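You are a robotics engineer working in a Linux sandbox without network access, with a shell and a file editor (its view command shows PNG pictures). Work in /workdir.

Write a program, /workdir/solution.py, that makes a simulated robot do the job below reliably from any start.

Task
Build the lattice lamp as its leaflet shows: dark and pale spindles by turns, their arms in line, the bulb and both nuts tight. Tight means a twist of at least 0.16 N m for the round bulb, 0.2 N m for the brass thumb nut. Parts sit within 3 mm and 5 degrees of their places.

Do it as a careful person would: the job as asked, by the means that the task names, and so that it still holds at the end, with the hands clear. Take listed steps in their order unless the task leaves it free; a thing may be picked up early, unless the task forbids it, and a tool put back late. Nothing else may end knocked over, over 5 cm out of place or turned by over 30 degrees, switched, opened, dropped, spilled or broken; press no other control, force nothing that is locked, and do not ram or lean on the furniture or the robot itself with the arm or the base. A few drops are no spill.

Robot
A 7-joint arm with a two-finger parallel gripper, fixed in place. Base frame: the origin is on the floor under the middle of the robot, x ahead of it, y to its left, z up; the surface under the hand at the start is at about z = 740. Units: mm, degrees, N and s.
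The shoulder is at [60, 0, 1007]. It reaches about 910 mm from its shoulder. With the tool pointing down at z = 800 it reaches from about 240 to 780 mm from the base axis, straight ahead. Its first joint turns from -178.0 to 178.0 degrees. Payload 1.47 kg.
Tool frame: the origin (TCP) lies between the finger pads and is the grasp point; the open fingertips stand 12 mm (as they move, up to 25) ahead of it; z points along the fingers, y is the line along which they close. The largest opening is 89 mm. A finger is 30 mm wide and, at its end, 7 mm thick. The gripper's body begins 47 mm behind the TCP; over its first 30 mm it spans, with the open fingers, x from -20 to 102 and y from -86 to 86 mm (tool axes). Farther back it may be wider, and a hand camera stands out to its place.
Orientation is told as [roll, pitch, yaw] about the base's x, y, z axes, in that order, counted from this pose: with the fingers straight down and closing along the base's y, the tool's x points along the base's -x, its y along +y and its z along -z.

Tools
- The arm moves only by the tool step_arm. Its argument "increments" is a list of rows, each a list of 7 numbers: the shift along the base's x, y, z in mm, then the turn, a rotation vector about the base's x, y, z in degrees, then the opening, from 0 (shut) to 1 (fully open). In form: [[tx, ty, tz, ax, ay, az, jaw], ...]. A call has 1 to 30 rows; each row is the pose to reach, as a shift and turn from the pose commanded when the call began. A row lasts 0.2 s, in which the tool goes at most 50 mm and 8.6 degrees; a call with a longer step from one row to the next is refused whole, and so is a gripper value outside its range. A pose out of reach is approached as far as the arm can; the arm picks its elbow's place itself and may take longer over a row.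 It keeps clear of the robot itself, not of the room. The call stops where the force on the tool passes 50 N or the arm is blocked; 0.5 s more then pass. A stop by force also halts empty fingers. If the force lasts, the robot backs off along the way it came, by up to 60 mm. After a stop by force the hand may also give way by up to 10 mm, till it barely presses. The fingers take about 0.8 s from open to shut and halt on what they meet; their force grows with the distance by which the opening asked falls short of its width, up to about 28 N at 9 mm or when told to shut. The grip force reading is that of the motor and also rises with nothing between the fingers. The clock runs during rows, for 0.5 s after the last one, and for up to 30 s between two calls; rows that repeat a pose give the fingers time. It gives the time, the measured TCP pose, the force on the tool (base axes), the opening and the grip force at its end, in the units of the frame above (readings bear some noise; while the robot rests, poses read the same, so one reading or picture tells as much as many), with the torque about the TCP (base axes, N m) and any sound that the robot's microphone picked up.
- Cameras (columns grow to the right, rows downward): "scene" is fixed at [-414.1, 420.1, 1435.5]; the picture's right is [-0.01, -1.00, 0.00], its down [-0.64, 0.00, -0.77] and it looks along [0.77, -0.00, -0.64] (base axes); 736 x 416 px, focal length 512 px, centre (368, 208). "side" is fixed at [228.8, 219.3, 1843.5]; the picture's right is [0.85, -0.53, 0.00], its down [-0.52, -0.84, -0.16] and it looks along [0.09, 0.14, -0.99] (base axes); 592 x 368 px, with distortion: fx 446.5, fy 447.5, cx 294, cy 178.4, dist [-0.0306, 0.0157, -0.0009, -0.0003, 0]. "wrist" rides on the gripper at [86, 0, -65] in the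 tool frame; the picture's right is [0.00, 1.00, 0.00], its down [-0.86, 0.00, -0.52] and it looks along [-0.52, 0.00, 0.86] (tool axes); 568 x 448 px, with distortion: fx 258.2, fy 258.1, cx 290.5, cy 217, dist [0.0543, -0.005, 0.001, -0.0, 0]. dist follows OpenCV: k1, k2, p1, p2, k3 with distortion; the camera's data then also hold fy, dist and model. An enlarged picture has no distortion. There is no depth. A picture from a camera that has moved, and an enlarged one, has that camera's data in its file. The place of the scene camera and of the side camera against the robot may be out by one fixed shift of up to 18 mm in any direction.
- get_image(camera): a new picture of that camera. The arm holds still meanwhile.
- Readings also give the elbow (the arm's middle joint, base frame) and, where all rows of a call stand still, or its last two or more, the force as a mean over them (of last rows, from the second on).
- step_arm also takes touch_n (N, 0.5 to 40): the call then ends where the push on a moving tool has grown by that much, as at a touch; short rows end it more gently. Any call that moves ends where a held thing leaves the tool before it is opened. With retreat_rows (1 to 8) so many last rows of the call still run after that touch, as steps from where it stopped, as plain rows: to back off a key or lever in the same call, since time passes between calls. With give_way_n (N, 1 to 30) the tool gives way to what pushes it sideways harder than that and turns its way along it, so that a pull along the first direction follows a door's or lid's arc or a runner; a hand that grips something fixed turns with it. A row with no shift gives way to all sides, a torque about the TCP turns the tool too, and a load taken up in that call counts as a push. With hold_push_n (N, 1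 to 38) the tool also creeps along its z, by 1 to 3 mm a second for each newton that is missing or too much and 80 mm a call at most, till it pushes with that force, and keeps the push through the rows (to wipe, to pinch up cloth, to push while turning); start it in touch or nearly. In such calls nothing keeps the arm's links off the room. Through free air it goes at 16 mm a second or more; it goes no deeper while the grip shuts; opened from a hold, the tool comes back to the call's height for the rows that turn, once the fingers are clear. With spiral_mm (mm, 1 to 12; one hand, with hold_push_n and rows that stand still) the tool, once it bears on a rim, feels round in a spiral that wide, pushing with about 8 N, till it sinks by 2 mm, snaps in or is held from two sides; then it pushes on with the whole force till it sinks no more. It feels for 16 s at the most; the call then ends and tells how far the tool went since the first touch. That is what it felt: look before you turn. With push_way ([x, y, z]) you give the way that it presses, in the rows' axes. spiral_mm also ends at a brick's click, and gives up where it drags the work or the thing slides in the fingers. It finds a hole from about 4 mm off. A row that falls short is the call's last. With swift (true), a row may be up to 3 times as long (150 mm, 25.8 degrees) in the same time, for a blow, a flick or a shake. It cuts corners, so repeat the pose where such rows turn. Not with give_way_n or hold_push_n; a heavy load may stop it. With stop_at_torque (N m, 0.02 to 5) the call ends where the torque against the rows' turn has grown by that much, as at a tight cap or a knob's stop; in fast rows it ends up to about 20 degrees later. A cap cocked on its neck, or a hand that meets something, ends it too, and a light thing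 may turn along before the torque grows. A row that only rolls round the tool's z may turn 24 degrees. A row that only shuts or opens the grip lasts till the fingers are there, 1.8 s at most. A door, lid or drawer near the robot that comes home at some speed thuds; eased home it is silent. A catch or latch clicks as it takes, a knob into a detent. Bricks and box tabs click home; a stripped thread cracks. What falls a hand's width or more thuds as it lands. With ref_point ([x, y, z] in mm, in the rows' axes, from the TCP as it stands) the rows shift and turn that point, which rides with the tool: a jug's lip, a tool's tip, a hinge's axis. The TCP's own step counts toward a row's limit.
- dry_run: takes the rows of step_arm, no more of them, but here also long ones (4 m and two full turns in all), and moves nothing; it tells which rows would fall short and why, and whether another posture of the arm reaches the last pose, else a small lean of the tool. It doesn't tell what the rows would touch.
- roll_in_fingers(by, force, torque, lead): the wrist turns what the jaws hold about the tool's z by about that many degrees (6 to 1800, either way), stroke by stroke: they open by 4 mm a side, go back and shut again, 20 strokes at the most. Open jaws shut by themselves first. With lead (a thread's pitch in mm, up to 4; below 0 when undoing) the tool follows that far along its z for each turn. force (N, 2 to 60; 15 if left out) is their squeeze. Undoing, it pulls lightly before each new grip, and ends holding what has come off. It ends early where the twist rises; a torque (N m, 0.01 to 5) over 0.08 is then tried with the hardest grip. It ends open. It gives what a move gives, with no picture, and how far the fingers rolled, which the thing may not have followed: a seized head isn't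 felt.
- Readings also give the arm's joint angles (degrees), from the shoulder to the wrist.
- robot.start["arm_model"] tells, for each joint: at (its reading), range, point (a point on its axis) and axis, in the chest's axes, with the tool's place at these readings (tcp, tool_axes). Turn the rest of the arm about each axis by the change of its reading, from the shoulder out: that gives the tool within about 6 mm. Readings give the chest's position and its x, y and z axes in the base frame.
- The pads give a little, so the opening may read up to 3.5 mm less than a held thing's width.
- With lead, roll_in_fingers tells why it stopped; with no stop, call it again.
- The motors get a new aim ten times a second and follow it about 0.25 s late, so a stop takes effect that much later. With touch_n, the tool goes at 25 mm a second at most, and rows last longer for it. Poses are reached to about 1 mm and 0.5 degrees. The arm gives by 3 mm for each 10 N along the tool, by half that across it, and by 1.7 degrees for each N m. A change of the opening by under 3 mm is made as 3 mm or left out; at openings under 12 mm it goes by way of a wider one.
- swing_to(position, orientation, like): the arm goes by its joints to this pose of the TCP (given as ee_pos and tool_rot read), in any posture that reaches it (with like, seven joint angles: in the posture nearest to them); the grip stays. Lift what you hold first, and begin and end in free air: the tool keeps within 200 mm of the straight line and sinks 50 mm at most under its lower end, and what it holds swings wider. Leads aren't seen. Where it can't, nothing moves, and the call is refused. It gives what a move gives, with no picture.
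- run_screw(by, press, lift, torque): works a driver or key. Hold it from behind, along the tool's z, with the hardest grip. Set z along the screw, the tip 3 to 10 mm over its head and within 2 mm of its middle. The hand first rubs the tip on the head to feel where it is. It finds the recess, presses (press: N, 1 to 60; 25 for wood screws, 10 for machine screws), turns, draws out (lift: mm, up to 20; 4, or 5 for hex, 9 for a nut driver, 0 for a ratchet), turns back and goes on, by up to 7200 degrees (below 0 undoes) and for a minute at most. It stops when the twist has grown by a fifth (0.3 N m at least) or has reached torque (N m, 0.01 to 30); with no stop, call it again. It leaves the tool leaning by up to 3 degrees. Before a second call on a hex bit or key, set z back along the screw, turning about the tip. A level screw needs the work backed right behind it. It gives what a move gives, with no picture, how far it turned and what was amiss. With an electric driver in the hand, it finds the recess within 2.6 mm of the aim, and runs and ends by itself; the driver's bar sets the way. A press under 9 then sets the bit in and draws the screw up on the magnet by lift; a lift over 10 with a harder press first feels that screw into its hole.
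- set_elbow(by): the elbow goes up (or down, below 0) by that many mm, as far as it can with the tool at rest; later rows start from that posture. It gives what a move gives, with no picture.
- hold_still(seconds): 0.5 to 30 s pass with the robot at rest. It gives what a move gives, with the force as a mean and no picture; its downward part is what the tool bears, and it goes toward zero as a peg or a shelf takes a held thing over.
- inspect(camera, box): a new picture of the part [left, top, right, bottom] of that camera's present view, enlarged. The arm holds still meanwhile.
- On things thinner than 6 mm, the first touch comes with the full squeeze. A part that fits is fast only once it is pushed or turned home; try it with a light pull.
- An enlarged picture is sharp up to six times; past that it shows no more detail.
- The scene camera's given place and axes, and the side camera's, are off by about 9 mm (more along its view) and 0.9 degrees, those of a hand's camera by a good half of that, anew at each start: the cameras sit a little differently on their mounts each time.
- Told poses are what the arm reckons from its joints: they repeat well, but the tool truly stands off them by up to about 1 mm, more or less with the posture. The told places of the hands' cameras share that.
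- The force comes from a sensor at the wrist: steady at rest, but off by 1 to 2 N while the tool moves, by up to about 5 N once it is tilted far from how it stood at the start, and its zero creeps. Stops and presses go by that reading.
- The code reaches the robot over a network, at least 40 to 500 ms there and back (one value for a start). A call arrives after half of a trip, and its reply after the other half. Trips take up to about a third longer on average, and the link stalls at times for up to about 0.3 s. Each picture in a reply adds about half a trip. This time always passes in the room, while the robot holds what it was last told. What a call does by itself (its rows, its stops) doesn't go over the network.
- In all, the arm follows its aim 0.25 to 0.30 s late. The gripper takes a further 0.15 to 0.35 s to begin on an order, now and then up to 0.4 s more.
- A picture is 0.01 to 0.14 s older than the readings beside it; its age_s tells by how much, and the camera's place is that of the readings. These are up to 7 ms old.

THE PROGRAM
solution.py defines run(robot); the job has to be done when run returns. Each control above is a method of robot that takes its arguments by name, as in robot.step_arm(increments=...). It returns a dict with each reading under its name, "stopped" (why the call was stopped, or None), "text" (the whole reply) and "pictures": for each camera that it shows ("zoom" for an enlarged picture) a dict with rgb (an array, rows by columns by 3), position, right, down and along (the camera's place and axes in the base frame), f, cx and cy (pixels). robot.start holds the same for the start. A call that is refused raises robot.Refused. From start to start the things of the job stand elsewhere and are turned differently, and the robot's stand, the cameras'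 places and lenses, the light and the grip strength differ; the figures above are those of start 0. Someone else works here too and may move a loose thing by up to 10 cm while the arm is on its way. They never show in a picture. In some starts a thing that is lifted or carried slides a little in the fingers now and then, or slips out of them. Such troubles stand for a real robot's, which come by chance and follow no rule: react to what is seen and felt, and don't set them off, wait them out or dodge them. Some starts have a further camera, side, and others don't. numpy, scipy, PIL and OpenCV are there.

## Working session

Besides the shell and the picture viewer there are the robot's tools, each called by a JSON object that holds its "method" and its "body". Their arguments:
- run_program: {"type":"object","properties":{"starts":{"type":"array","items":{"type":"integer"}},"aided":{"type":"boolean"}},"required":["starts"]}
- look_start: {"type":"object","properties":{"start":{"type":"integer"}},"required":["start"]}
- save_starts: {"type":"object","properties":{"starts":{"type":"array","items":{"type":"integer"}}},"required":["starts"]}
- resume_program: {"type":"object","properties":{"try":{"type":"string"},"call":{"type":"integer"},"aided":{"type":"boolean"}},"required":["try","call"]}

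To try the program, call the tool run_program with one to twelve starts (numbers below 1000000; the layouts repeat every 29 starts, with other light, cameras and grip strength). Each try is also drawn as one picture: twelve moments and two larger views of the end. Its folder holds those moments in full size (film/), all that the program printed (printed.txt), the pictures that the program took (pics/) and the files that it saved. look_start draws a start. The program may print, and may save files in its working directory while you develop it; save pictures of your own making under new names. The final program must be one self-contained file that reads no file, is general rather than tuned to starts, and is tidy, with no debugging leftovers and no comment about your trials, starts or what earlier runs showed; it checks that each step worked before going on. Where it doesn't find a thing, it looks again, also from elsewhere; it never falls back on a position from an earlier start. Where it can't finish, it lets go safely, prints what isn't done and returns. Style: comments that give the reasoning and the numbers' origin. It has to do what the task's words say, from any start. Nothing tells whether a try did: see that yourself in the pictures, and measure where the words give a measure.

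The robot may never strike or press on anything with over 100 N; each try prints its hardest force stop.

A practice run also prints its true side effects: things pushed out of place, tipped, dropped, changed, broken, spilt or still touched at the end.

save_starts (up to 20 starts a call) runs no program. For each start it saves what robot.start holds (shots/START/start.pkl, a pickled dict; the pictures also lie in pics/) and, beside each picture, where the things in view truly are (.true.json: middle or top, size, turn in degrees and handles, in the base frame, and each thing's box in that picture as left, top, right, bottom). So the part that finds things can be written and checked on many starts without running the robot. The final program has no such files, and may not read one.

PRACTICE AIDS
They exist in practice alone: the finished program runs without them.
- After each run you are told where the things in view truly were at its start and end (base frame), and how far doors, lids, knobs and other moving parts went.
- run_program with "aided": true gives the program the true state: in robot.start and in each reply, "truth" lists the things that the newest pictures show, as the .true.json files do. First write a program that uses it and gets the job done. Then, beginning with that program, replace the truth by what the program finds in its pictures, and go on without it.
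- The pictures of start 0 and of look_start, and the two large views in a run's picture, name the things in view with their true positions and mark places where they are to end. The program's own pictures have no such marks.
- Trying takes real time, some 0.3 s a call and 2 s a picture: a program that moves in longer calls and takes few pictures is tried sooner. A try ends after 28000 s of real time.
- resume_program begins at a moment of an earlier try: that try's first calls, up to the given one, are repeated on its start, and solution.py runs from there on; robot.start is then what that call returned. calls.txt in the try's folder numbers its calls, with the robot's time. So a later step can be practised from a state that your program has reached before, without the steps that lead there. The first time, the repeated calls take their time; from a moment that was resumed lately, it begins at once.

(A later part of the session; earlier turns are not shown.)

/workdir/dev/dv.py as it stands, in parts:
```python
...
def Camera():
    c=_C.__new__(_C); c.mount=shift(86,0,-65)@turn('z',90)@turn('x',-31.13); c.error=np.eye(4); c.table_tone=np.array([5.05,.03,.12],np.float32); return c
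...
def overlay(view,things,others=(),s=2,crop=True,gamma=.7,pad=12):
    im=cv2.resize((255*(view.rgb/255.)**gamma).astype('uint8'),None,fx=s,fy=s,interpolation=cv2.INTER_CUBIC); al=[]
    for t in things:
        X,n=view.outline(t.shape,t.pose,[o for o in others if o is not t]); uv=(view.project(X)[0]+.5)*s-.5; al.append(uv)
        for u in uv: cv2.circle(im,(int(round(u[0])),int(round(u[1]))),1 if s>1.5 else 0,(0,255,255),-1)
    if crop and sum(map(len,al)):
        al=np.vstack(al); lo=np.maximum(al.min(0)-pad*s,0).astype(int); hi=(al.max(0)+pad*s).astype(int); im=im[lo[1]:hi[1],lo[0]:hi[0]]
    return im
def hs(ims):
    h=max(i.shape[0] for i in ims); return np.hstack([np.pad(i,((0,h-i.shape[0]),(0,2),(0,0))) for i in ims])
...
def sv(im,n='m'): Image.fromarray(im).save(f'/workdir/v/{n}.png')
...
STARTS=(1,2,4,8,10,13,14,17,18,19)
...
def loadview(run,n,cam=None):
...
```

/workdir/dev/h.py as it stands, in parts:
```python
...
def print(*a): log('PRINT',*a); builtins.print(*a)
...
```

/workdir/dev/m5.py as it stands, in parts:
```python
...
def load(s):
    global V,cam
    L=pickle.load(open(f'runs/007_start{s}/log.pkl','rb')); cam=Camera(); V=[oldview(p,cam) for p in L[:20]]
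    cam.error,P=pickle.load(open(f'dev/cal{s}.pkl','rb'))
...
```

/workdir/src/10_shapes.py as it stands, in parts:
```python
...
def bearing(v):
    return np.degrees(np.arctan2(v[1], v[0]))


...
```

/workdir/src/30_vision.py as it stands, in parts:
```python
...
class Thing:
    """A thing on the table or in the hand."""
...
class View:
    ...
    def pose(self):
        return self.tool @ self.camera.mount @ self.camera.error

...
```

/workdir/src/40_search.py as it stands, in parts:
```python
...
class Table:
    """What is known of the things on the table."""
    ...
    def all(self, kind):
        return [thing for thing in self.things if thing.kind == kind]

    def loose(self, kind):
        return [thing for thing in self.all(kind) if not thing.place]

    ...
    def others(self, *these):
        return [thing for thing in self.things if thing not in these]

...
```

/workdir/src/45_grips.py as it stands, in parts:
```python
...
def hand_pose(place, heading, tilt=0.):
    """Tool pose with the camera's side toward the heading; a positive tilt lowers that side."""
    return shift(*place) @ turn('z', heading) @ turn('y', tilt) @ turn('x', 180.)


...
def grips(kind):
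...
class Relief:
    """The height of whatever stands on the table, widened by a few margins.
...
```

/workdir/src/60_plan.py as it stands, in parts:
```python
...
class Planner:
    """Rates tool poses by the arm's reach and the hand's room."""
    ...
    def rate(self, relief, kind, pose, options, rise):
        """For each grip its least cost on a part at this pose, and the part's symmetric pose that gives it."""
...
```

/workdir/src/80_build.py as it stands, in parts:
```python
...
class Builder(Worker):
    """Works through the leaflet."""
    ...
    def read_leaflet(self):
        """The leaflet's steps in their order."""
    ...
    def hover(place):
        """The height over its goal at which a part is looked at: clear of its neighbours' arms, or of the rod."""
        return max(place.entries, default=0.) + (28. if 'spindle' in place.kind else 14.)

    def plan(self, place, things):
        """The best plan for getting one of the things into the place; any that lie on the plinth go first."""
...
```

```bash
cd /workdir && cat src/80_build.py; cat dev/h.py dev/x6.py dg.sh
```

```text
# ---------------------------------------------------------------------------
# Building the lamp.
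# ---------------------------------------------------------------------------
# A place gives a part's pose in the plinth's frame, the heights over it at which the part meets a hole
# or rod, and the pose against it in which the hand's work on the part ends.
Place = collections.namedtuple('Place', 'name kind pose entries before', defaults=((), np.eye(4)))
THREADS = {'bulb': (2.8, .16), 'nut': (1.25, .2)}       # lead, and the twist that the task asks for
MIDDLE_RAIL = shift(0, ROW, BAR_TOP + POST_LENGTH)


class Builder(Worker):
    """Works through the leaflet."""

    def __init__(self, robot):
        super().__init__(robot)
        self.places = []
        self.tight = set()      # the names of the places whose thread was felt to be tight

    def read_leaflet(self):
        """The leaflet's steps in their order."""
        def away(x):
            return np.linalg.norm((apply(self.table.plinth.pose, [x, ROW, 0]) - self.arm.shoulder)[:2])

        # The hand leans away from the rods and toward the robot, so outer and far spindles go first.
        holes = sorted(range(-2, 3), key=lambda k: (abs(k) < 2, -away(k * PITCH)))
        rods = (('left', -ROD_X), ('right', ROD_X))
        places = [Place('bulb', 'bulb', shift(0, SOCKET_Y, 57.), (SOCKET_TOP - 63.7,), shift(z=6.7))]
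        for level, rail_name, floor, colours in (('lower', 'middle rail', BAR_TOP, ('dark', 'pale')),
                                                 ('upper', 'top rail', MIDDLE_RAIL[2, 3] + 20, ('pale', 'dark'))):
            places += [Place(f'{level} {side} post', 'post', shift(x, ROW, floor), (ROD_TOP - floor,)) for side, x in rods]
            places += [Place(f'{level} spindle {k + 3}', colours[k % 2] + ' spindle',
                             shift(k * PITCH, ROW, floor - TENON), (TENON,)) for k in holes]
            places.append(Place(rail_name, rail_name, shift(0, ROW, floor + POST_LENGTH),
                                (ROD_TOP - floor - POST_LENGTH, TENON)))
        places += [Place(f'{side} nut', 'nut', shift(x, ROW, 202.), (), shift(z=7.)) for side, x in rods]
        # The finger behind the top rail needs the panel leaning back, so it is let go 6 mm over the slot's floor.
        self.places = places + [Place('panel', 'panel', shift(0, SLOT_Y, SLOT_FLOOR), (SLOT_TOP - SLOT_FLOOR - 6.,),
                                      shift(z=10.) @ turn('x', -3.) @ shift(z=-4.))]

    def undone(self):
        return [place for place in self.places if all(thing.place != place.name for thing in self.table.things)]

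    def layer(self, place):
        """The posts and spindles that stand free when this place's turn has come."""
        before = itertools.takewhile(lambda other: other is not place, self.places)
        return list(itertools.takewhile(lambda other: other.name.startswith(('lower', 'upper')), list(before)[::-1]))

    def goal(self, place):
        """What carries the place, and the part's pose there."""
        plinth = self.table.plinth
        if place.name.startswith('upper spindle'):
            rail = self.table.all('middle rail')[0]
            return rail, twin(rail.kind, rail.pose, plinth.pose) @ inverse(MIDDLE_RAIL) @ place.pose
        return plinth, plinth.pose @ place.pose

    @staticmethod
    def hover(place):
        """The height over its goal at which a part is looked at: clear of its neighbours' arms, or of the rod."""
        return max(place.entries, default=0.) + (28. if 'spindle' in place.kind else 14.)

    def plan(self, place, things):
        """The best plan for getting one of the things into the place; any that lie on the plinth go first."""
        base, goal = self.goal(place)
        plans = [self.planner.plan(thing, goal @ place.before, base, self.hover(place)) for thing in things]
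        plans = [plan for plan in plans if np.isfinite(plan.cost)]
        if not plans:
            raise Hitch('no grip has room' if things else 'no such part is to be seen')
        return min(plans, key=lambda plan: (not self.table.over_plinth(plan.thing.centre), plan.cost))

    def fetch(self, place):
        """Take a part for the place, planning anew on what a close look shows."""
        arm, table = self.arm, self.table
        for panel in table.loose('panel') if place.kind == 'panel' else ():
            views = self.study(panel.centre, 130., 3)
            fit(panel, views, table.others(panel), FREE, (6., 4., 3., 2., 1.2, .7, .4, .3))
            self.confirm(panel, views)
        plan = self.plan(place, table.loose(place.kind))
        for _ in range(3):
            tool = plan.source @ plan.grip.tool
            arm.set_opening(plan.grip.gap + 3.)
            self.travel(shift(z=60) @ tool)
            view = self.look(plan.thing)
            plan = self.plan(place, [plan.thing])
            if arm.steps(tool, plan.source @ plan.grip.tool, 15., 12.) < 1 and plan.grip.gap < arm.opening + 1.:
                self.take(plan, view)
                return plan
        raise Hitch('the looks do not agree')

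    def slot_in(self, goal):
        """The slot is barely longer than the panel, so one corner goes in first and is drawn to the slot's end."""
        arm = self.arm

        def at(along, height, tilt):
            corner = goal @ shift(90.)
            return shift(z=height) @ corner @ shift(along) @ turn('y', tilt) @ inverse(corner) @ goal @ inverse(self.in_hand)

        def resisted(tool, mm):
            self.press(tool, mm, 4.)
            arm.rest()
            return abs((arm.torque - torque) @ tool[:3, 1]) > .12 or arm.force[2] - force[2] > 2.5

        self.check(arm.glide(at(-7., 22., 0.), 10.))
        arm.rest()
        force, torque = arm.force, arm.torque
        # The stops at the slot's ends reach to 7 mm over the goal.
        if resisted(at(-7., 8.5, 0.), 2.) or resisted(at(-7., 1.5, 3.), 1.5):
            raise Hitch('the panel does not go in')
        for along in np.arange(-4., 8., 1.2):
            if resisted(at(along, 1.5, 3.), 1.5):
                break
        if resisted(at(along - 1., 0., 0.), 1.5) and resisted(at(along - 2., 0., 0.), 1.5):
            raise Hitch('an end of the panel is caught')

    def centre_nut(self, goal):
        """Set the nut on the rod's tip, and follow the tip's push until it sits centred."""
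        for _ in range(4):
            push = self.lower(goal, ())
            if np.linalg.norm(push[:2]) < 2.:
                return
            goal = shift(*.6 * unit(push[:2])) @ goal
            self.check(self.arm.glide(shift(z=3.) @ self.arm.pose, 2.))
        self.lower(goal, ())

    def tighten(self, place):
        """Screw the part in the fingers down until the wrist feels the twist, with some to spare."""
        lead, twist_asked = THREADS[place.kind]
        spare = 1.4
        for _ in range(int(10. / lead) + 3):        # the threads are 8 mm long
            stopped = self.arm.command('roll_in_fingers', by=360, force=15, torque=spare * twist_asked, lead=lead)
            if 'rose to the torque' in (stopped or ''):
                self.tight.add(place.name)
                break
            if 'nothing' in (stopped or ''):
                break
            spare = 1.15 if stopped else spare

    def install(self, place):
        """Get a part into the place and see that it sits there."""
        goal = self.goal(place)[1]
        started = [thing for thing in self.table.loose(place.kind)
                   if place.kind in THREADS and np.linalg.norm((thing.pose - goal)[:2, 3]) < 4.]
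        if started:
            plan = self.plan(place, started)
            tool, self.grip = shift(z=(plan.thing.pose - plan.goal)[2, 3]) @ plan.goal @ plan.grip.tool, plan.grip
            self.arm.set_opening(plan.grip.gap)
            self.travel(shift(z=20.) @ tool)
            self.check(self.arm.glide(tool, 5., touch_n=6.))
        else:
            for _ in range(3):
                plan = self.fetch(place)
                if plan.final:
                    break
                self.stand(plan)
            else:
                raise Hitch('the part cannot be brought to a grip that fits')
            goal = self.carry(plan, self.hover(place))
            if place.kind == 'panel':
                self.slot_in(goal)
            elif place.kind == 'nut':
                self.centre_nut(goal)
            else:
                self.lower(goal, place.entries)
        if place.kind in THREADS:
            self.tighten(place)
        plan.thing.pose = self.goal(place)[1]
        self.release(plan.thing.pose)
        views = self.study(plan.thing.centre, 130., 2) if place.kind == 'panel' else [self.picture(plan.thing, 10.)]
        if not self.judge(place, views):
            raise Hitch('the part is not seen to sit right')

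    def judge(self, place, views):
        """Tell whether a part sits right at the place; one that only sits near it counts as loose."""
        table, goal = self.table, self.goal(place)[1]
        thing = Thing(place.kind, goal)
        table.things = [other for other in table.things
                        if other.kind != thing.kind or np.linalg.norm(other.centre - thing.centre) > 20.]
        best_of(thing, [goal], np.arange(0., 11., 1.5)[:, None] * UP, views, table.things, 1.)
        if 'spindle' in thing.kind and match(thing, views, table.things)[0] < .7 or len(views) > 1 and 'spindle' in thing.kind:
            table.find_arms(thing, views)
        spreads = [.3, .3, 3., .1, .1, .1] if place.kind in THREADS else [1.5, 1.5, 1.5, 1.5, 1.5, 5.]
        fit(thing, views, table.things, doubt(spreads))
        if match(thing, views, table.things)[0] < .5:
            return False
        table.things.append(thing)
        # Within the task's 3 mm and 5 degrees, less what the pictures may be out by.
        seen = twin(thing.kind, thing.pose, goal)
        off = np.linalg.norm(apply(seen, thing.shape.centre) - apply(goal, thing.shape.centre))
        turned = angle_between(seen[:3, 0], goal[:3, 0]) if len(symmetries(thing.kind)) < 24 else 0.
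        if off < 2.6 and max(turned, angle_between(seen[:3, 2], UP)) < 3.2:
            if place.kind not in THREADS or place.name in self.tight:
                thing.place, thing.pose = place.name, goal
        return bool(thing.place)

    def check_layer(self, rail):
        """Before a rail shuts them in, see that the posts and spindles still sit right."""
        views = self.study(apply(self.table.plinth.pose @ rail.pose, [0, 0, -25.]), 130., 2)
        if not all([self.judge(place, views) for place in self.layer(rail)]):
            raise Hitch('a part under it does not sit right')

    def recover(self, place):
        """After a hitch: get clear with an empty hand, and see how things stand where it happened."""
        arm, table = self.arm, self.table
        spot = np.r_[arm.pose[:2, 3], TABLE + 20.]
        self.empty_hand()
        at_lamp = table.over_plinth(spot, 60.)
        views = self.study(spot + 60. * at_lamp * UP, 170., 5)
        if at_lamp:
            table.follow_plinth(views)
            for other in self.layer(place) + [place]:
                self.judge(other, views)
        table.review(views, spot, 140.)     # things are moved by 100 mm at most
        self.search(PARTS)

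    def empty_hand(self):
        if self.held:
            self.set_down()
        if not self.arm.jaw:
            self.arm.set_opening(self.arm.opening + 12.)
        self.rise()

    def build(self):
        """Work through the places; after a hitch, put things in order and go on from the first one undone."""
        hitches = collections.Counter()
        upset = None
        while self.undone() and max(hitches.values(), default=0) < 7:
            place = upset or self.undone()[0]
            try:
                if upset:
                    self.recover(place)
                else:
                    if 'rail' in place.kind:
                        self.check_layer(place)
                    self.install(place)
                upset = None
            except (Hitch, self.robot.Refused) as hitch:
                print(f'{place.name}: {hitch}')
                hitches[place.name] += 1
                upset = place


def run(robot):
    builder = Builder(robot)
    try:
        builder.survey()
        builder.read_leaflet()
        builder.build()
        builder.empty_hand()
    except (Hitch, robot.Refused) as hitch:
        print(f'stopped: {hitch}')
    if not builder.places:
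        print('nothing is built')
    elif builder.undone():
        print('not done: ' + ', '.join(place.name for place in builder.undone()))
    else:
        print('the lamp is built')


# ---- development harness ----
import pickle, time, builtins, os, traceback
from PIL import Image
np.set_printoptions(suppress=True,precision=2,linewidth=170)
_log=open('log.txt','w')
def log(*a): builtins.print(*a,file=_log,flush=True)
def print(*a): log('PRINT',*a); builtins.print(*a)
def show(T): return np.r_[T[:3,3].round(1), Rotation.from_matrix(T[:3,:3]).as_euler('xyz',degrees=True).round(1)].tolist()
def diff(A,B):
    "B against A: shift of the origin and turn, base axes"
    return np.r_[(B[:3,3]-A[:3,3]).round(1),np.degrees(untwist(B@inverse(A))[3:]).round(1)].tolist()
class Proxy:
    def __init__(s,robot,n=0): s.r=robot; s.n=n; s.start=robot.start; s.Refused=robot.Refused; s.truth=None
    def __getattr__(s,name):
        def call(**k):
            r=getattr(s.r,name)(**k); s.n+=1
            if r.get('truth'): s.truth=r['truth']
            if name not in ('get_image','inspect','hold_still'):
                o={a:b for a,b in k.items() if a!='increments'}
                inc=k.get('increments'); d=f"{len(inc)}x{np.round(inc[-1],1).tolist()}" if inc else ''
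                if name=='dry_run': log(f'  #{s.n} dry',r['text'][:200]); return r
                st=(r['stopped'] or '').replace('the force on the tool changed by as much as was asked','TOUCH')
                log(f"  #{s.n} {name if name!='step_arm' else ''}{d}{o or ''} -> {r['ee_pos']} F{r['wrist_force']} T{r['ft_torque']} w{r['gripper_width']} {'j'+str(np.round(r['joint angles']).astype(int).tolist()) if len(k.get('increments',()))>8 else ''} {st[:170]}".replace(', ',',').replace('.0,',',').replace('.0]',']'))
                t=r['text']
                if name in('roll_in_fingers',) or 'sound' in t or 'spiral_mm' in k: log('    TEXT',' | '.join(l for l in t.split('\n') if not l.startswith(('ee_pos','tool_rot','wrist_f','ft_t','gripper_w','grip_f','joint a','elbow','chest','time','joints allow','mean f'))))
            return r
        return call
def overlay(view,things,others=()):
    im=(255*(view.rgb/255.)**.7).astype('uint8')
    for t in things:
        X,n=view.outline(t.shape,t.pose,[o for o in others if o is not t])
        for u in view.project(X)[0]: cv2.circle(im,(int(round(u[0])),int(round(u[1]))),0,(0,255,255),-1)
    return im
def state(w):
    return dict(n=w.robot.n,things=[(t.kind,t.pose.copy(),t.place) for t in w.table.things],outline=w.table.outline,error=w.arm.camera.error,mount=w.arm.camera.mount,tone=w.arm.camera.table_tone,jaw=w.arm.jaw,aim=w.arm.aim,
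        held=w.table.things.index(w.held) if w.held else None,in_hand=w.in_hand,grip=grips(w.held.kind).index(w.grip) if w.held else None,extra={k:v for k,v in vars(w).items() if isinstance(v,(int,float,str,np.ndarray,set))})
def checkpoint(w,name=''):
    os.makedirs('ck',exist_ok=True); d=state(w); d['start']=w.start0; pickle.dump(d,open(f'ck/{w.robot.n}.pkl','wb')); log('CHECKPOINT',w.robot.n,name,'t',w.arm.reply['time'])
_W=[]
def _view(s,picture,_old=Arm.view):
    v=_old(s,picture)
    if _W:
        w=_W[0]; w.track(); os.makedirs('v',exist_ok=True); v.n=w.robot.n
        pic=dict(picture); pic['rgb']=cv2.imencode('.png',np.ascontiguousarray(picture['rgb'][...,:3]))[1]
        pickle.dump(dict(state(w),pic=pic,tool=s.pose,opening=s.opening,truth=w.robot.truth),open(f'v/{v.n}.pkl','wb'))
    return v
Arm.view=_view
_M=[]
def _match(thing,views,others,_old=match):
    r=_old(thing,views,others)
    if _W and views and hasattr(views[-1],'n') and not _W[0].__dict__.get('quiet'):
        v=views[-1]; v.drawn=getattr(v,'drawn',{}); v.drawn[thing.kind,tuple((thing.centre/30).round())]=Thing(thing.kind,thing.pose.copy(),thing.shape); _M.append((v,thing.kind,r,thing.pose.copy()))
    return r
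match=_match
def flush():
    for v in {id(m[0]):m[0] for m in _M}.values(): Image.fromarray(overlay(v,v.drawn.values())).save(f'v/{v.n}.jpg',quality=92)
    out=list(_M); _M.clear(); return out
def true_error(w,kind,pose):
    c=apply(pose,SHAPES[kind].centre); T=[q for q in (w.robot.truth or []) if q.get('name','').replace('bored ','')==kind and 'centre' in q]
    if not T: return ''
    q=min(T,key=lambda q:np.linalg.norm(q['centre']-c)); lean=angle_between(pose[:3,2],UP)
    return f"TRUE {(q['centre']-c).round(1).tolist()} tilt {min(q.get('tilt',0),180-q.get('tilt',0))} vs {min(lean,180-lean):.1f}"+(f" yaw {(q['yaw']-bearing(pose[:3,0])+90)%180-90:.1f}" if kind!='post' else '')
def sc(m): return f'{m[2][0]:.2f}/{m[2][1]}'
def wrapm(cls,name,after,before=None):
    if not hasattr(cls,name): return
    old=getattr(cls,name)
    def new(s,*a,**k):
        b=before(s,*a,**k) if before else None; r=None
        try: r=old(s,*a,**k); return r
        finally:
            try: after(s,r,b,*a,**k)
            except Exception: log(traceback.format_exc()[-300:])
    setattr(cls,name,new)
def _look(w,r,b,t,*a):
    m=flush(); log('look',m[-1][0].n,t.kind,sc(m[-1]),diff(b,t.pose),true_error(w,t.kind,t.pose))
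wrapm(Worker,'look',_look,lambda w,t,*a:t.pose.copy())
def _take(w,r,b,p,*a):
    m=flush(); log('take',m and m[-1][0].n,m and sc(m[-1]),m and diff(b,m[-1][3]),m and true_error(w,p.thing.kind,m[-1][3]),'w',w.arm.opening)
wrapm(Worker,'take',_take,lambda w,p,*a:p.thing.pose.copy())
def _lih(w,r,b,v,*a):
    m=flush(); t=w.held; log('in hand',v.n,' '.join(sc(x) for x in m),diff(m[0][3],m[-1][3]),'ACCEPTED' if np.abs(b-w.in_hand).max()>1e-6 else '',true_error(w,t.kind,m[0][3]))
wrapm(Worker,'look_in_hand',_lih,lambda w,*a:w.in_hand.copy())
def _refit(tb,r,b,base,*a):
    flush(); log('refit',base.kind,f'{r[0]:.2f}/{r[1]}',diff(b,base.pose))
wrapm(Table,'refit',_refit,lambda tb,base,*a:base.pose.copy())
wrapm(Worker,'lower',lambda w,r,b,goal,*a:log('lowered',((w.arm.pose@w.in_hand)[:3,3]-goal[:3,3]).round(1).tolist(),'calls',w.robot.n-b),lambda w,*a:w.robot.n)
def _verify(w,r,b,t,*a):
    m=flush(); T=twin(t.kind,m[-1][3],b); log('judge',m[-1][0].n,t.name,r,sc(m[-1]),diff(b@shift(*SHAPES[t.kind].centre),T@shift(*SHAPES[t.kind].centre)),true_error(w,t.kind,m[-1][3]))
wrapm(Builder,'judge',_verify,lambda w,t,*a:w.goal(t)[1].copy())
def _confirm(w,r,b,t,V):
    if len(V)>2: m=flush(); log('confirm',t.kind,sc(m[-1]),show(t.pose))
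wrapm(Worker,'confirm',_confirm)
def _plan(w,p,b,place,things):
    if p: log(f'plan {place.name} cost {p.cost:.1f} tilt {p.grip.tilt} final {p.final} take',show(p.source@p.grip.tool),'put',show(p.goal@p.grip.tool),f'{time.process_time()-b:.1f}s')
wrapm(Builder,'plan',_plan,lambda *a:time.process_time())
def _quiet(tb,*a):
    _W[0].quiet=True; return list(tb.things),time.process_time()
def _rec(tb,r,b,*a):
    w=_W[0]; w.quiet=False; log(f'recognise {time.process_time()-b[1]:.0f}s missing',{k:tb.missing(k) for k in KIT if tb.missing(k)},'gone',[t.kind for t in b[0] if t not in tb.things])
    for t in tb.things:
        if t not in b[0]: log('  +' if len(b[0])<3 else '+',t.kind,f'{getattr(t,"sc",0):.2f}',show(t.pose),true_error(w,t.kind,t.pose))
    log('  rejected',[(t.kind,round(float(t.sc),2),t.centre.round().tolist()) for t in sorted((t for t in tb.rejected if not any(overlap(t,o) for o in tb.things)),key=lambda t:-t.sc)[:3]])
wrapm(Table,'recognise',_rec,_quiet)
def _trials(s,*a,_old=Table.trials):
    for q,t in _old(s,*a): t.sc=q; yield q,t
Table.trials=_trials
wrapm(Builder,'install',lambda w,r,b,p:None,lambda w,p:checkpoint(w,'BUILD '+p.name))
wrapm(Builder,'recover',lambda w,r,b,p:None,lambda w,p:(checkpoint(w,'RECOVER '+p.name),side(w,w.arm.pose[:3,3]-[0,0,40],110),log('TRUTH',[(q['name'][-7:],q['centre'],q['tilt']) for q in w.robot.truth or [] if np.linalg.norm(np.array(q['centre'])-w.arm.pose[:3,3])<250])))
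def begin(robot,ck=None):
    if ck is None:
        w=Builder(Proxy(robot)); w.start0={k:v for k,v in robot.start.items()}
    else:
        d=pickle.load(open(f'/workdir/runs/{ck[0]}/ck/{ck[1]}.pkl','rb')); p=Proxy(robot,d['n']); p.start=d['start']; w=Builder(p); w.start0=d['start']
        vars(w).update(d['extra']); w.arm.note(robot.start); w.arm.jaw=d['jaw']; w.arm.aim=d.get('aim',w.arm.pose); w.arm.camera.error=d['error']; w.arm.camera.table_tone=d['tone']; w.table.outline=d['outline']
        for k,T,b in d['things']: t=Thing(k,T); t.place=b; w.table.things.append(t)
        w.table.plinth=w.table.things[0]; w.held=None if d['held'] is None else w.table.things[d['held']]; w.in_hand=d['in_hand']
        if w.held: w.grip=grips(w.held.kind)[d['grip']]
    _W.append(w); return w
def side(w,p,h=70,cam='scene',name=None):
    sc=w.start0['pictures'][cam]; c=np.array(p)-sc['position']; d=c@sc['along']; u=sc['cx']+sc['f']*(c@sc['right'])/d; v=sc['cy']+sc['f']*(c@sc['down'])/d; r=sc['f']*h/d; H,W=sc['rgb'].shape[:2]
    pic=w.robot.inspect(camera=cam,box=[max(0,u-r*1.3),max(0,v-r),min(W,u+r*1.3),min(H,v+r)])['pictures']['zoom']
    os.makedirs('v',exist_ok=True); Image.fromarray((255*(pic['rgb'][...,:3]/255.)**.7).astype('uint8')).save(f'v/{w.robot.n}s.jpg',quality=92)
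CK=None
ONLY=None
def run(robot):
    w=begin(robot,CK)
    try:
        if not CK: w.survey()
        w.read_leaflet()
        if ONLY: w.places=[p for p in w.places if any(k in p.name for k in ONLY)]
        w.build(); checkpoint(w,'end'); w.empty_hand()
    except Exception as e:
        log('FAIL',repr(e),[f'{f.name}:{f.lineno}' for f in traceback.extract_tb(e.__traceback__) if f.name!='new']); checkpoint(w,'fail')
        side(w,w.arm.pose[:3,3],70)
    print('undone',[p.name for p in w.undone()])
    side(w,w.table.plinth.centre,140)
# digest of a run's log
grep -v '^  #\|^  +' /workdir/runs/$1/log.txt | cut -c1-${2:-170}
```

```bash
cd /workdir && cat dev/dv.py dev/t11.py dev/ed.py dev/sh.py dev/t7.py dev/run7.sh; ls dev/*.pkl; ls runs
```

```text
import sys, glob, pickle, time, json
sys.path.insert(0,'/workdir/dev')
from PIL import Image
import functools
for _f in sorted(glob.glob('/workdir/src/*.py')): exec(compile(open(_f).read(),_f,'exec'))
if 'finger_screen' not in globals():
    @functools.lru_cache(None)
    def finger_screen(w): return Shape(*[Box((-17,17),sorted((s*(w/2-1),s*(w/2+14))),(-45,27)) for s in (1,-1)])
    SHAPES={}
_C=Camera
def Camera():
    c=_C.__new__(_C); c.mount=shift(86,0,-65)@turn('z',90)@turn('x',-31.13); c.error=np.eye(4); c.table_tone=np.array([5.05,.03,.12],np.float32); return c
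def oldview(p,cam):
    T=np.eye(4); T[:3,:3]=p['R']; T[:3,3]=p['p']; return View(p,T,p['width'],cam)
def overlay(view,things,others=(),s=2,crop=True,gamma=.7,pad=12):
    im=cv2.resize((255*(view.rgb/255.)**gamma).astype('uint8'),None,fx=s,fy=s,interpolation=cv2.INTER_CUBIC); al=[]
    for t in things:
        X,n=view.outline(t.shape,t.pose,[o for o in others if o is not t]); uv=(view.project(X)[0]+.5)*s-.5; al.append(uv)
        for u in uv: cv2.circle(im,(int(round(u[0])),int(round(u[1]))),1 if s>1.5 else 0,(0,255,255),-1)
    if crop and sum(map(len,al)):
        al=np.vstack(al); lo=np.maximum(al.min(0)-pad*s,0).astype(int); hi=(al.max(0)+pad*s).astype(int); im=im[lo[1]:hi[1],lo[0]:hi[0]]
    return im
def hs(ims):
    h=max(i.shape[0] for i in ims); return np.hstack([np.pad(i,((0,h-i.shape[0]),(0,2),(0,0))) for i in ims])
def vs(ims):
    w=max(i.shape[1] for i in ims); return np.vstack([np.pad(i,((0,2),(0,w-i.shape[1]),(0,0))) for i in ims])
def sv(im,n='m'): Image.fromarray(im).save(f'/workdir/v/{n}.png')
def show(T): return np.r_[T[:3,3].round(1), Rotation.from_matrix(T[:3,:3]).as_euler('xyz',degrees=True).round(2)].tolist()
def tune(build,dims,thing,views,others=(),steps=(1.,.5,.25,.1),fixed=(),refit=None):
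    "coordinate search of dims on a sharp edge score"
    def score():
        thing.shape=SHAPES[thing.kind]=build(**dims); tot=0;n=0
        for v in views:
            X,nn=v.outline(thing.shape,thing.pose,others,gap=3.)
            if len(X)<3: continue
            o,s,sg=v.nearest_edges(X,nn,slack); tot+=(s*(np.exp(-.5*(o/sg)**2)-.4)).sum()
        return tot
    for st in steps:
        slack=max(st*.9,.25)
        for rep in range(2):
            for k in dims:
                if k in fixed: continue
                x=dims[k]; c=[]
                for d in (-1,-.5,0,.5,1):
                    dims[k]=x+d*st; c.append((score(),-abs(d),dims[k]))
                dims[k]=round(max(c)[2],3)
            score()
            if refit: refit(slack)
    return dims
np.set_printoptions(suppress=True,precision=2,linewidth=170)
def onz(v,uv,z):
    r=v.ray(np.array(uv,float)); e=v.pose[:3,3]; return e+r*(z-e[2])/r[2]
def tri(*pairs):
    A=np.zeros((3,3));b=np.zeros(3)
    for v,uv in pairs:
        r=unit(v.ray(np.array(uv,float))); M=np.eye(3)-np.outer(r,r); A+=M; b+=M@v.pose[:3,3]
    return np.linalg.solve(A,b)
def truth(s):
    tr=json.load(open(f'/workdir/shots/{s}/pics/000_scene.true.json')); return tr if isinstance(tr,list) else tr['things']
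STARTS=(1,2,4,8,10,13,14,17,18,19)
def loadworld(s):
    L=pickle.load(open(f'/workdir/runs/007_start{s}/log.pkl','rb')); cam=Camera(); th,ol,cam.error,cam.table_tone=pickle.load(open(f'/workdir/dev/world{s}.pkl','rb'))
    tb=Table(cam); tb.things=[Thing(*x) for x in th]; tb.plinth=tb.things[0]; tb.outline=ol
    return tb,[oldview(p,cam) for p in L[:20]]
def loadview(run,n,cam=None):
    d=pickle.load(open(sorted(glob.glob(f'/workdir/runs/*{run}'))[-1]+f'/v/{n}.pkl','rb'))
    if cam is None: cam=Camera(); cam.error=d['error']; cam.mount=d.get('mount',cam.mount); cam.table_tone=d['tone']
    if d['pic']['rgb'].ndim<3: d['pic']['rgb']=cv2.imdecode(d['pic']['rgb'],1)
    v=View(d['pic'],d['tool'],d['opening'],cam); v.d=d
    v.things=[Thing(k,T) for k,T,b in d['things']]
    for t,x in zip(v.things,d['things']): t.place=x[2][0] if isinstance(x[2],tuple) else x[2]
    v.held=None if d['held'] is None else v.things[d['held']]
    return v
def loadside(run,n):
    p=pickle.load(open(sorted(glob.glob(f'/workdir/runs/*{run}'))[-1]+f'/v/{n}s.pkl','rb')); return View(p,shift(0,0,5000),50,Camera())
exec(open('/workdir/dev/dv.py').read())
def steps():
    yield 'bulb', shift(0,SOCKET_Y,SOCKET_TOP-20), 35
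    for level,names in ((BAR_TOP,'dpdpd'),(124,'pdpdp')):
        for x in (-ROD_X,ROD_X): yield 'post', shift(x,ROW,level), ROD_TOP-level+12
        for k in (-2,2,-1,1,0): yield {'d':'dark','p':'pale'}[names[k+2]]+' spindle', shift(k*PITCH,ROW,level-TENON), 30
        yield 'middle rail' if level<50 else 'top rail', shift(0,ROW,level+62), ROD_TOP-level-62+12
    for x in (-ROD_X,ROD_X): yield 'nut', shift(x,ROW,202), 20
    yield 'panel', shift(0,SLOT_Y,SLOT_FLOOR)@turn('x',-4), 35
class FA(Arm):
    def __init__(s): s.shoulder=np.array([60,0,1007.]); s.joints=np.zeros(7)
for s in eval(sys.argv[1]):
    tb,V=loadworld(s); pl=Planner(FA(),tb); t0=time.time(); out=[]
    for kind,g,rise in steps():
        goal=tb.plinth.pose@g
        for rep in range(3):
            c=[pl.plan(t,goal,rise) for t in tb.all(kind) if not t.built]
            if not c: out.append(kind[:2]+':none'); break
            p=min(c,key=lambda p:p.cost)
            out.append(f"{kind[:2]}{'' if p.final else '*'}:{p.cost:.0f}/{p.grip.tilt}")
            if not np.isfinite(p.cost): p.thing.pose=goal; p.thing.built=True; break
            p.thing.pose=p.goal; p.thing.built=p.final
            if p.final: break
    print(s,round(time.time()-t0),' '.join(out),flush=True)
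def sub(p,*pairs):
    p='/workdir/'+p; s=open(p).read()
    for a,b in pairs:
        assert a in s,(p,a); s=s.replace(a,b)
    open(p,'w').write(s)
def cut(p,a,b,new):
    p='/workdir/'+p; s=open(p).read(); i=s.index(a); j=s.index(b,i) if b else len(s); open(p,'w').write(s[:i]+new+s[j:])
import sys,glob,re,numpy as np
from PIL import Image, ImageDraw
d=sys.argv[1]; d=d if '/' in d else sorted(glob.glob(f'/workdir/runs/*{d}*'))[-1]
fs=sorted(glob.glob(d+'/v/*.jpg'),key=lambda f:int(re.findall(r'\d+',f.split('/')[-1])[0]))
if len(sys.argv)>2 and sys.argv[2]!='-': fs=[f for f in fs if eval(sys.argv[2],{'n':int(re.findall(r'\d+',f.split('/')[-1])[0]),'s':f.endswith('s.jpg')})]
W=int(sys.argv[3]) if len(sys.argv)>3 else 480; C=max(1,min(len(fs),1500//W)); H=W*448//568
M=Image.new('RGB',(W*C,H*((len(fs)+C-1)//C)))
for k,f in enumerate(fs):
    im=Image.open(f); im.thumbnail((W,H),Image.LANCZOS); ImageDraw.Draw(im).text((3,3),f.split('/')[-1][:-4],fill='red'); M.paste(im,(k%C*W,k//C*H))
M.save('/workdir/v/m.png'); print(d,len(fs))
exec(open('/workdir/dev/dv.py').read())
def check(tb,s):
    out=[]
    for q in truth(s)[1:]:
        k=q['name'].replace('bored ',''); c=[t for t in tb.all(k)]
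        if not c: out.append(f'MISSING {k}'); continue
        t=min(c,key=lambda t:np.linalg.norm(t.centre-q['centre'])); e=np.linalg.norm(t.centre-q['centre'])
        dy=abs((bearing(t.pose[:3,0])-q['yaw']+90)%180-90) if k!='post' else 0
        lean=min(t.lean,180-t.lean); ql=min(q['tilt'],180-q['tilt'])
        if e>2.5 or dy>6 or abs(lean-ql)>4: out.append(f"{k[-7:]}:{e:.1f}"+(f"/y{dy:.0f}" if dy>4 else '')+(f"/l{lean:.0f}v{ql}" if abs(lean-ql)>3 else '')+(f" {q['centre']}" if e>5 else ''))
    return ' '.join(out)
_tr=Table.trials
def trials(s,*a):
    for sc,t in _tr(s,*a): t.sc=sc; yield sc,t
Table.trials=trials
if __name__=='__main__':
  for s in eval(sys.argv[1]):
    L=pickle.load(open(f'runs/007_start{s}/log.pkl','rb')); cam=Camera(); V=[oldview(p,cam) for p in L[:20]]
    t0=time.time(); tb=Table(cam); sc=tb.find_plinth(V,np.array([400,200])); tb.things=[tb.plinth]; tb.calibrate(V,[oldview(p,cam) for p in L[22:24]]); t1=time.time()
    tb.recognise(V,tb.plinth.centre,720.)
    print(s,'plinth %.2f'%sc,'t %.0f %.0f'%(t1-t0,time.time()-t1),{k:tb.missing(k) for k in KIT if tb.missing(k)},check(tb,s),[h.round().tolist() for h in tb.hints(KIT)])
    print('    acc',' '.join(f"{t.kind[:4]}{t.sc:.2f}{'L' if t.lean>20 else ''}".replace('0.','.') for t in tb.things[1:] if hasattr(t,'sc') and (t.sc<.2 or t.lean>20)))
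    print('    rej',' '.join(f"{t.kind[:4]}{t.sc:.2f}".replace('0.','.') for t in sorted((t for t in tb.rejected if not any(overlap(t,o) for o in tb.things)),key=lambda t:-t.sc)[:5]),flush=True)
    pickle.dump(([(t.kind,t.pose) for t in tb.things],tb.outline,cam.error,cam.table_tone),open(f'dev/world{s}.pkl','wb'))
(OMP_NUM_THREADS=1 python3 dev/t7.py "$1" > /tmp/a.txt 2>&1 & OMP_NUM_THREADS=1 python3 dev/t7.py "$2" > /tmp/b.txt 2>&1; wait); cat /tmp/a.txt /tmp/b.txt
dev/cal1.pkl
dev/cal10.pkl
dev/cal13.pkl
dev/cal14.pkl
dev/cal17.pkl
dev/cal18.pkl
dev/cal19.pkl
dev/cal2.pkl
dev/cal4.pkl
dev/cal8.pkl
dev/cam0.pkl
dev/world1.pkl
dev/world10.pkl
dev/world13.pkl
dev/world14.pkl
dev/world17.pkl
dev/world18.pkl
dev/world19.pkl
dev/world2.pkl
dev/world4.pkl
dev/world8.pkl
002_start1
003_start0
005_start0
006_start0
007_start1
007_start10
007_start13
007_start14
007_start17
007_start18
007_start19
007_start2
007_start4
007_start8
008_start0
008_start6
009_start0
009_start4
010_start0
011_start0
012_start0
013_start0
014_start0
014_start1
015_start0
016_start0
017_start0
018_start2
019_start0
019_start10
019_start2
019_start4
020_start0
020_start10
020_start2
```

```bash
cd /workdir && cat > dev/off.py <<'EOF'
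exec(open('/workdir/dev/dv.py').read())
class FA(Arm):
    def __init__(s,cam): s.shoulder=np.array([60,0,1007.]); s.joints=np.zeros(7); s.pose=hand_pose((400,100,1080),90); s.camera=cam; s.opening=40.
def world(s):
    cam=Camera(); th,ol,cam.error,cam.table_tone=pickle.load(open(f'/workdir/dev/world{s}.pkl','rb'))
    tb=Table(cam); tb.things=[Thing(*x) for x in th]; tb.plinth=tb.things[0]; tb.outline=ol
    b=Builder.__new__(Builder); b.arm=FA(cam); b.table=tb; b.planner=Planner(b.arm,tb); b.held=None; b.read_leaflet(); return b
def prebuild(b,upto='panel'):
    for p in b.places:
        if p.name==upto: return p
        L=b.table.loose(p.kind)
        if not L: L=[Thing(p.kind,np.eye(4))]; b.table.things+=L
        L[0].pose=b.goal(p)[1]; L[0].place=p.name
EOF
cat > dev/t11.py <<'EOF'
exec(open('/workdir/dev/off.py').read())
for s in eval(sys.argv[1]):
    b=world(s); t0=time.time(); out=[]
    for pl in b.places:
        for rep in range(3):
            try: p=b.plan(pl,b.table.loose(pl.kind))
            except Hitch as h:
                out.append(f'{pl.name}:FAIL'); L=b.table.loose(pl.kind)
                if L: L[0].pose=b.goal(pl)[1]; L[0].place=pl.name
                break
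            out.append(f"{pl.kind[:2]}{'' if p.final else '*'}:{p.cost:.0f}/{p.grip.tilt}")
            p.thing.pose=b.goal(pl)[1] if p.final else p.goal; p.thing.place=pl.name if p.final else None
            if p.final: break
    print(s,round(time.time()-t0),' '.join(out),flush=True)
EOF
cat > dev/t12.py <<'EOF'
exec(open('/workdir/dev/off.py').read())
for s in STARTS:
    b=world(s); pl=prebuild(b); t=b.table.all('panel')[0]; sh=b.arm.shoulder
    def pol(T): 
        v=T[:3,3]-sh; return f'r{np.hypot(*v[:2]):.0f} az{bearing(v):.0f} rel{(bearing(T[:3,0])-bearing(v)+90)%180-90:.0f}'
    base,goal=b.goal(pl); relief=Relief(b.table.others(t)); G=grips('panel')
    take,_=b.planner.rate(relief,'panel',t.pose,G,50.); put,_=b.planner.rate(relief,'panel',goal@pl.before,G,b.hover(pl))
    k=np.argmin(take+put+[g.cost for g in G])
    print(s,'panel',pol(t.pose),f'lean {t.lean:.1f} z {t.pose[2,3]-740:.1f}','slot',pol(goal),'n',len(G),np.isfinite(take).sum(),np.isfinite(put).sum(),np.isfinite(take+put).sum(),'best',G[k].tool[:3,3].round(),G[k].tilt,f'{take[k]:.1f} {put[k]:.1f}')
EOF
python3 dev/t12.py
```

```text
1 panel r635 az19 rel-54 lean 2.0 z 13.5 slot r500 az37 rel19 n 115 72 6 5 best [ 76.   0. 158.] 0 0.1 1.3
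2 panel r584 az-28 rel-58 lean 1.0 z 13.6 slot r441 az-9 rel9 n 115 73 6 6 best [-76.   0. 158.] 0 0.0 1.4
4 panel r787 az7 rel-45 lean 0.8 z 12.5 slot r479 az23 rel-66 n 115 63 6 0 best [-92.   0. 146.] -75 2.2 inf
8 panel r767 az4 rel-53 lean 0.2 z 13.0 slot r510 az23 rel-64 n 115 65 4 0 best [-92.   0. 146.] -75 2.0 inf
10 panel r829 az9 rel-55 lean 1.3 z 16.6 slot r591 az30 rel13 n 115 16 6 0 best [-92.   0. 146.] -75 inf inf
13 panel r722 az21 rel-79 lean 0.9 z 16.9 slot r515 az44 rel-84 n 115 17 6 0 best [-92.   0. 146.] -75 inf inf
14 panel r805 az12 rel-50 lean 0.2 z 13.3 slot r577 az28 rel-66 n 115 43 4 0 best [-92.   0. 146.] -75 inf inf
17 panel r781 az12 rel-44 lean 1.1 z 15.1 slot r576 az35 rel-81 n 115 52 6 0 best [-92.   0. 146.] -75 inf inf
18 panel r694 az-36 rel-53 lean 0.7 z 13.2 slot r442 az-13 rel-89 n 115 103 4 4 best [ 76.   0. 164.] 0 0.0 1.3
19 panel r759 az12 rel-62 lean 0.5 z 16.6 slot r536 az33 rel-65 n 115 55 4 0 best [-92.   0. 146.] -75 1.8 inf
```

```bash
cd /workdir && bash dg.sh 020_start0 150 | head -24; bash dg.sh 020_start2 150 | head -14
```

```text
recognise 67s missing {} gone []
  rejected [('post', 0.14, [228.0, 1081.0, 773.0]), ('post', 0.11, [234.0, 1058.0, 767.0]), ('dark spindle', 0.05, [167.0, 1022.0, 759.0])]
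CHECKPOINT 69 BUILD panel t 86.6
confirm panel 0.83/895 [706.6, 253.2, 751.4, 3.2, 0.0, 130.8]
plan panel cost 1.1 tilt -30 final True take [707.7, 265.1, 907.4, 176.4, -30.0, -47.4] put [433.5, 392.4, 925.9, 176.5, -29.9, -47.7] 0.1s
look 89 panel 0.95/246 [1.9, 1.6, -0.1, 0.6, -0.7, 0.1] 
plan panel cost 0.9 tilt -30 final True take [707.6, 264.9, 907.4, 177.5, -30.0, -47.9] put [433.5, 392.4, 925.9, 176.5, -29.9, -47.7] 0.0s
take 93 0.88/262 [-0.0, -0.0, 0.0, 0.0, -0.0, 0.0]  w 2.9
refit plinth 0.82/631 [0.2, -0.7, -0.2, 0.0, 0.0, 0.1]
PRINT panel: the panel does not go in
CHECKPOINT 108 RECOVER panel t 178.8
TRUTH [(' plinth', [444.0, 391.0, 845.0], 0)]
refit stand 0.56/208 [0.2, 0.1, -0.0, -0.0, 0.0, 0.0]
lowered [3.5, 0.2, 20.8] calls 59
PRINT setting the panel aside: the part does not go in
refit plinth 0.74/5516 [0.2, 0.3, -0.4, -0.0, -0.0, -0.1]
judge 205 panel False 0.27/1353 [-0.4, -0.6, -1.0, -0.2, 0.4, -0.2] 
recognise 1s missing {'panel': 1} gone []
  rejected [('panel', 0.0, [335.0, 531.0, 830.0])]
recognise 1s missing {'panel': 1} gone []
  rejected [('panel', 0.01, [391.0, 467.0, 824.0]), ('panel', 0.0, [276.0, 476.0, 826.0])]
refit plinth 0.74/8187 [-0.3, 0.3, 0.4, -0.0, 0.0, 0.1]
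recognise 3s missing {} gone ['stand']
+ panel 0.08 [758.9, 0.5, 749.0, -0.8, -0.2, 44.7] 
recognise 64s missing {} gone []
  rejected [('post', 0.1, [851.0, 644.0, 771.0]), ('post', 0.06, [559.0, 270.0, 771.0]), ('middle rail', 0.05, [700.0, -185.0, 750.0])]
CHECKPOINT 71 BUILD panel t 83.4
confirm panel 0.80/925 [573.2, -270.5, 751.8, 2.9, -0.1, 94.1]
plan panel cost 0.2 tilt 0 final True take [581.2, -270.3, 910.1, 177.1, 0.1, -85.9] put [496.0, -60.4, 928.4, 177.0, 0.0, 0.4] 0.1s
look 90 panel 0.92/251 [-1.1, -0.1, 0.1, -0.0, 0.4, 0.0] 
plan panel cost 0.1 tilt 0 final True take [581.3, -270.3, 910.1, 176.7, 0.1, -85.9] put [496.0, -60.4, 928.4, 177.0, 0.0, 0.4] 0.0s
take 94 0.89/395 [-0.0, -0.0, 0.0, -0.0, 0.0, -0.0]  w 2.9
refit plinth 0.73/723 [0.3, -0.2, -0.3, 0.0, 0.0, 0.0]
judge 132 panel False 0.44/640 [-2.0, 0.6, 10.6, -0.1, -1.3, -0.6] 
PRINT panel: the part is not seen to sit right
CHECKPOINT 132 RECOVER panel t 205.8
TRUTH [(' plinth', [496.0, -54.0, 845.0], 0)]
refit plinth 0.52/5092 [-0.4, 0.0, -0.3, -0.0, 0.0, -0.1]
```

```bash
cd /workdir && ls runs/020_start0/v | sort -n | tr '\n' ' ' | cut -c1-400; echo; ls runs/020_start2/v | sort -n | tr '\n' ' ' | cut -c1-300; cat > dev/m22.py <<'EOF'
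exec(open('/workdir/dev/dv.py').read())
ims=[]
for run,n in eval(sys.argv[1]):
    v=loadview(run,n); ims.append(overlay(v,[],s=1.25,crop=False))
sv(hs(ims))
EOF
```

```text
5.pkl 8.pkl 11.pkl 14.pkl 17.pkl 20.pkl 23.pkl 26.pkl 29.pkl 33.pkl 36.pkl 39.pkl 42.jpg 42.pkl 45.pkl 48.pkl 51.pkl 54.pkl 57.pkl 60.pkl 63.pkl 66.pkl 69.pkl 74.pkl 78.pkl 83.jpg 83.pkl 89.jpg 89.pkl 93.jpg 93.pkl 104.jpg 104.pkl 109s.jpg 114.jpg 114.pkl 187.pkl 192.jpg 192.pkl 196.pkl 200.pkl 205.jpg 205.pkl 211.pkl 215.pkl 219.pkl 222.pkl 227.pkl 230.pkl 233.jpg 233.pkl 236.jpg 236.pkl 239.jpg 

7.pkl 10.pkl 13.pkl 16.pkl 19.pkl 22.pkl 25.pkl 28.pkl 31.pkl 35.pkl 38.pkl 41.pkl 44.pkl 47.pkl 50.pkl 53.pkl 56.pkl 59.pkl 62.pkl 65.jpg 65.pkl 68.pkl 71.pkl 79.pkl 82.pkl 86.jpg 86.pkl 90.jpg 90.pkl 94.jpg 94.pkl 103.jpg 103.pkl 129.pkl 132.jpg 132.pkl 133s.jpg 140.jpg 140.pkl 143.jpg 143.pkl 146
```

```bash
cd /workdir && python3 dev/sh.py runs/020_start0 "n in (93,104,109)" 500
```

```text
runs/020_start0 3
```

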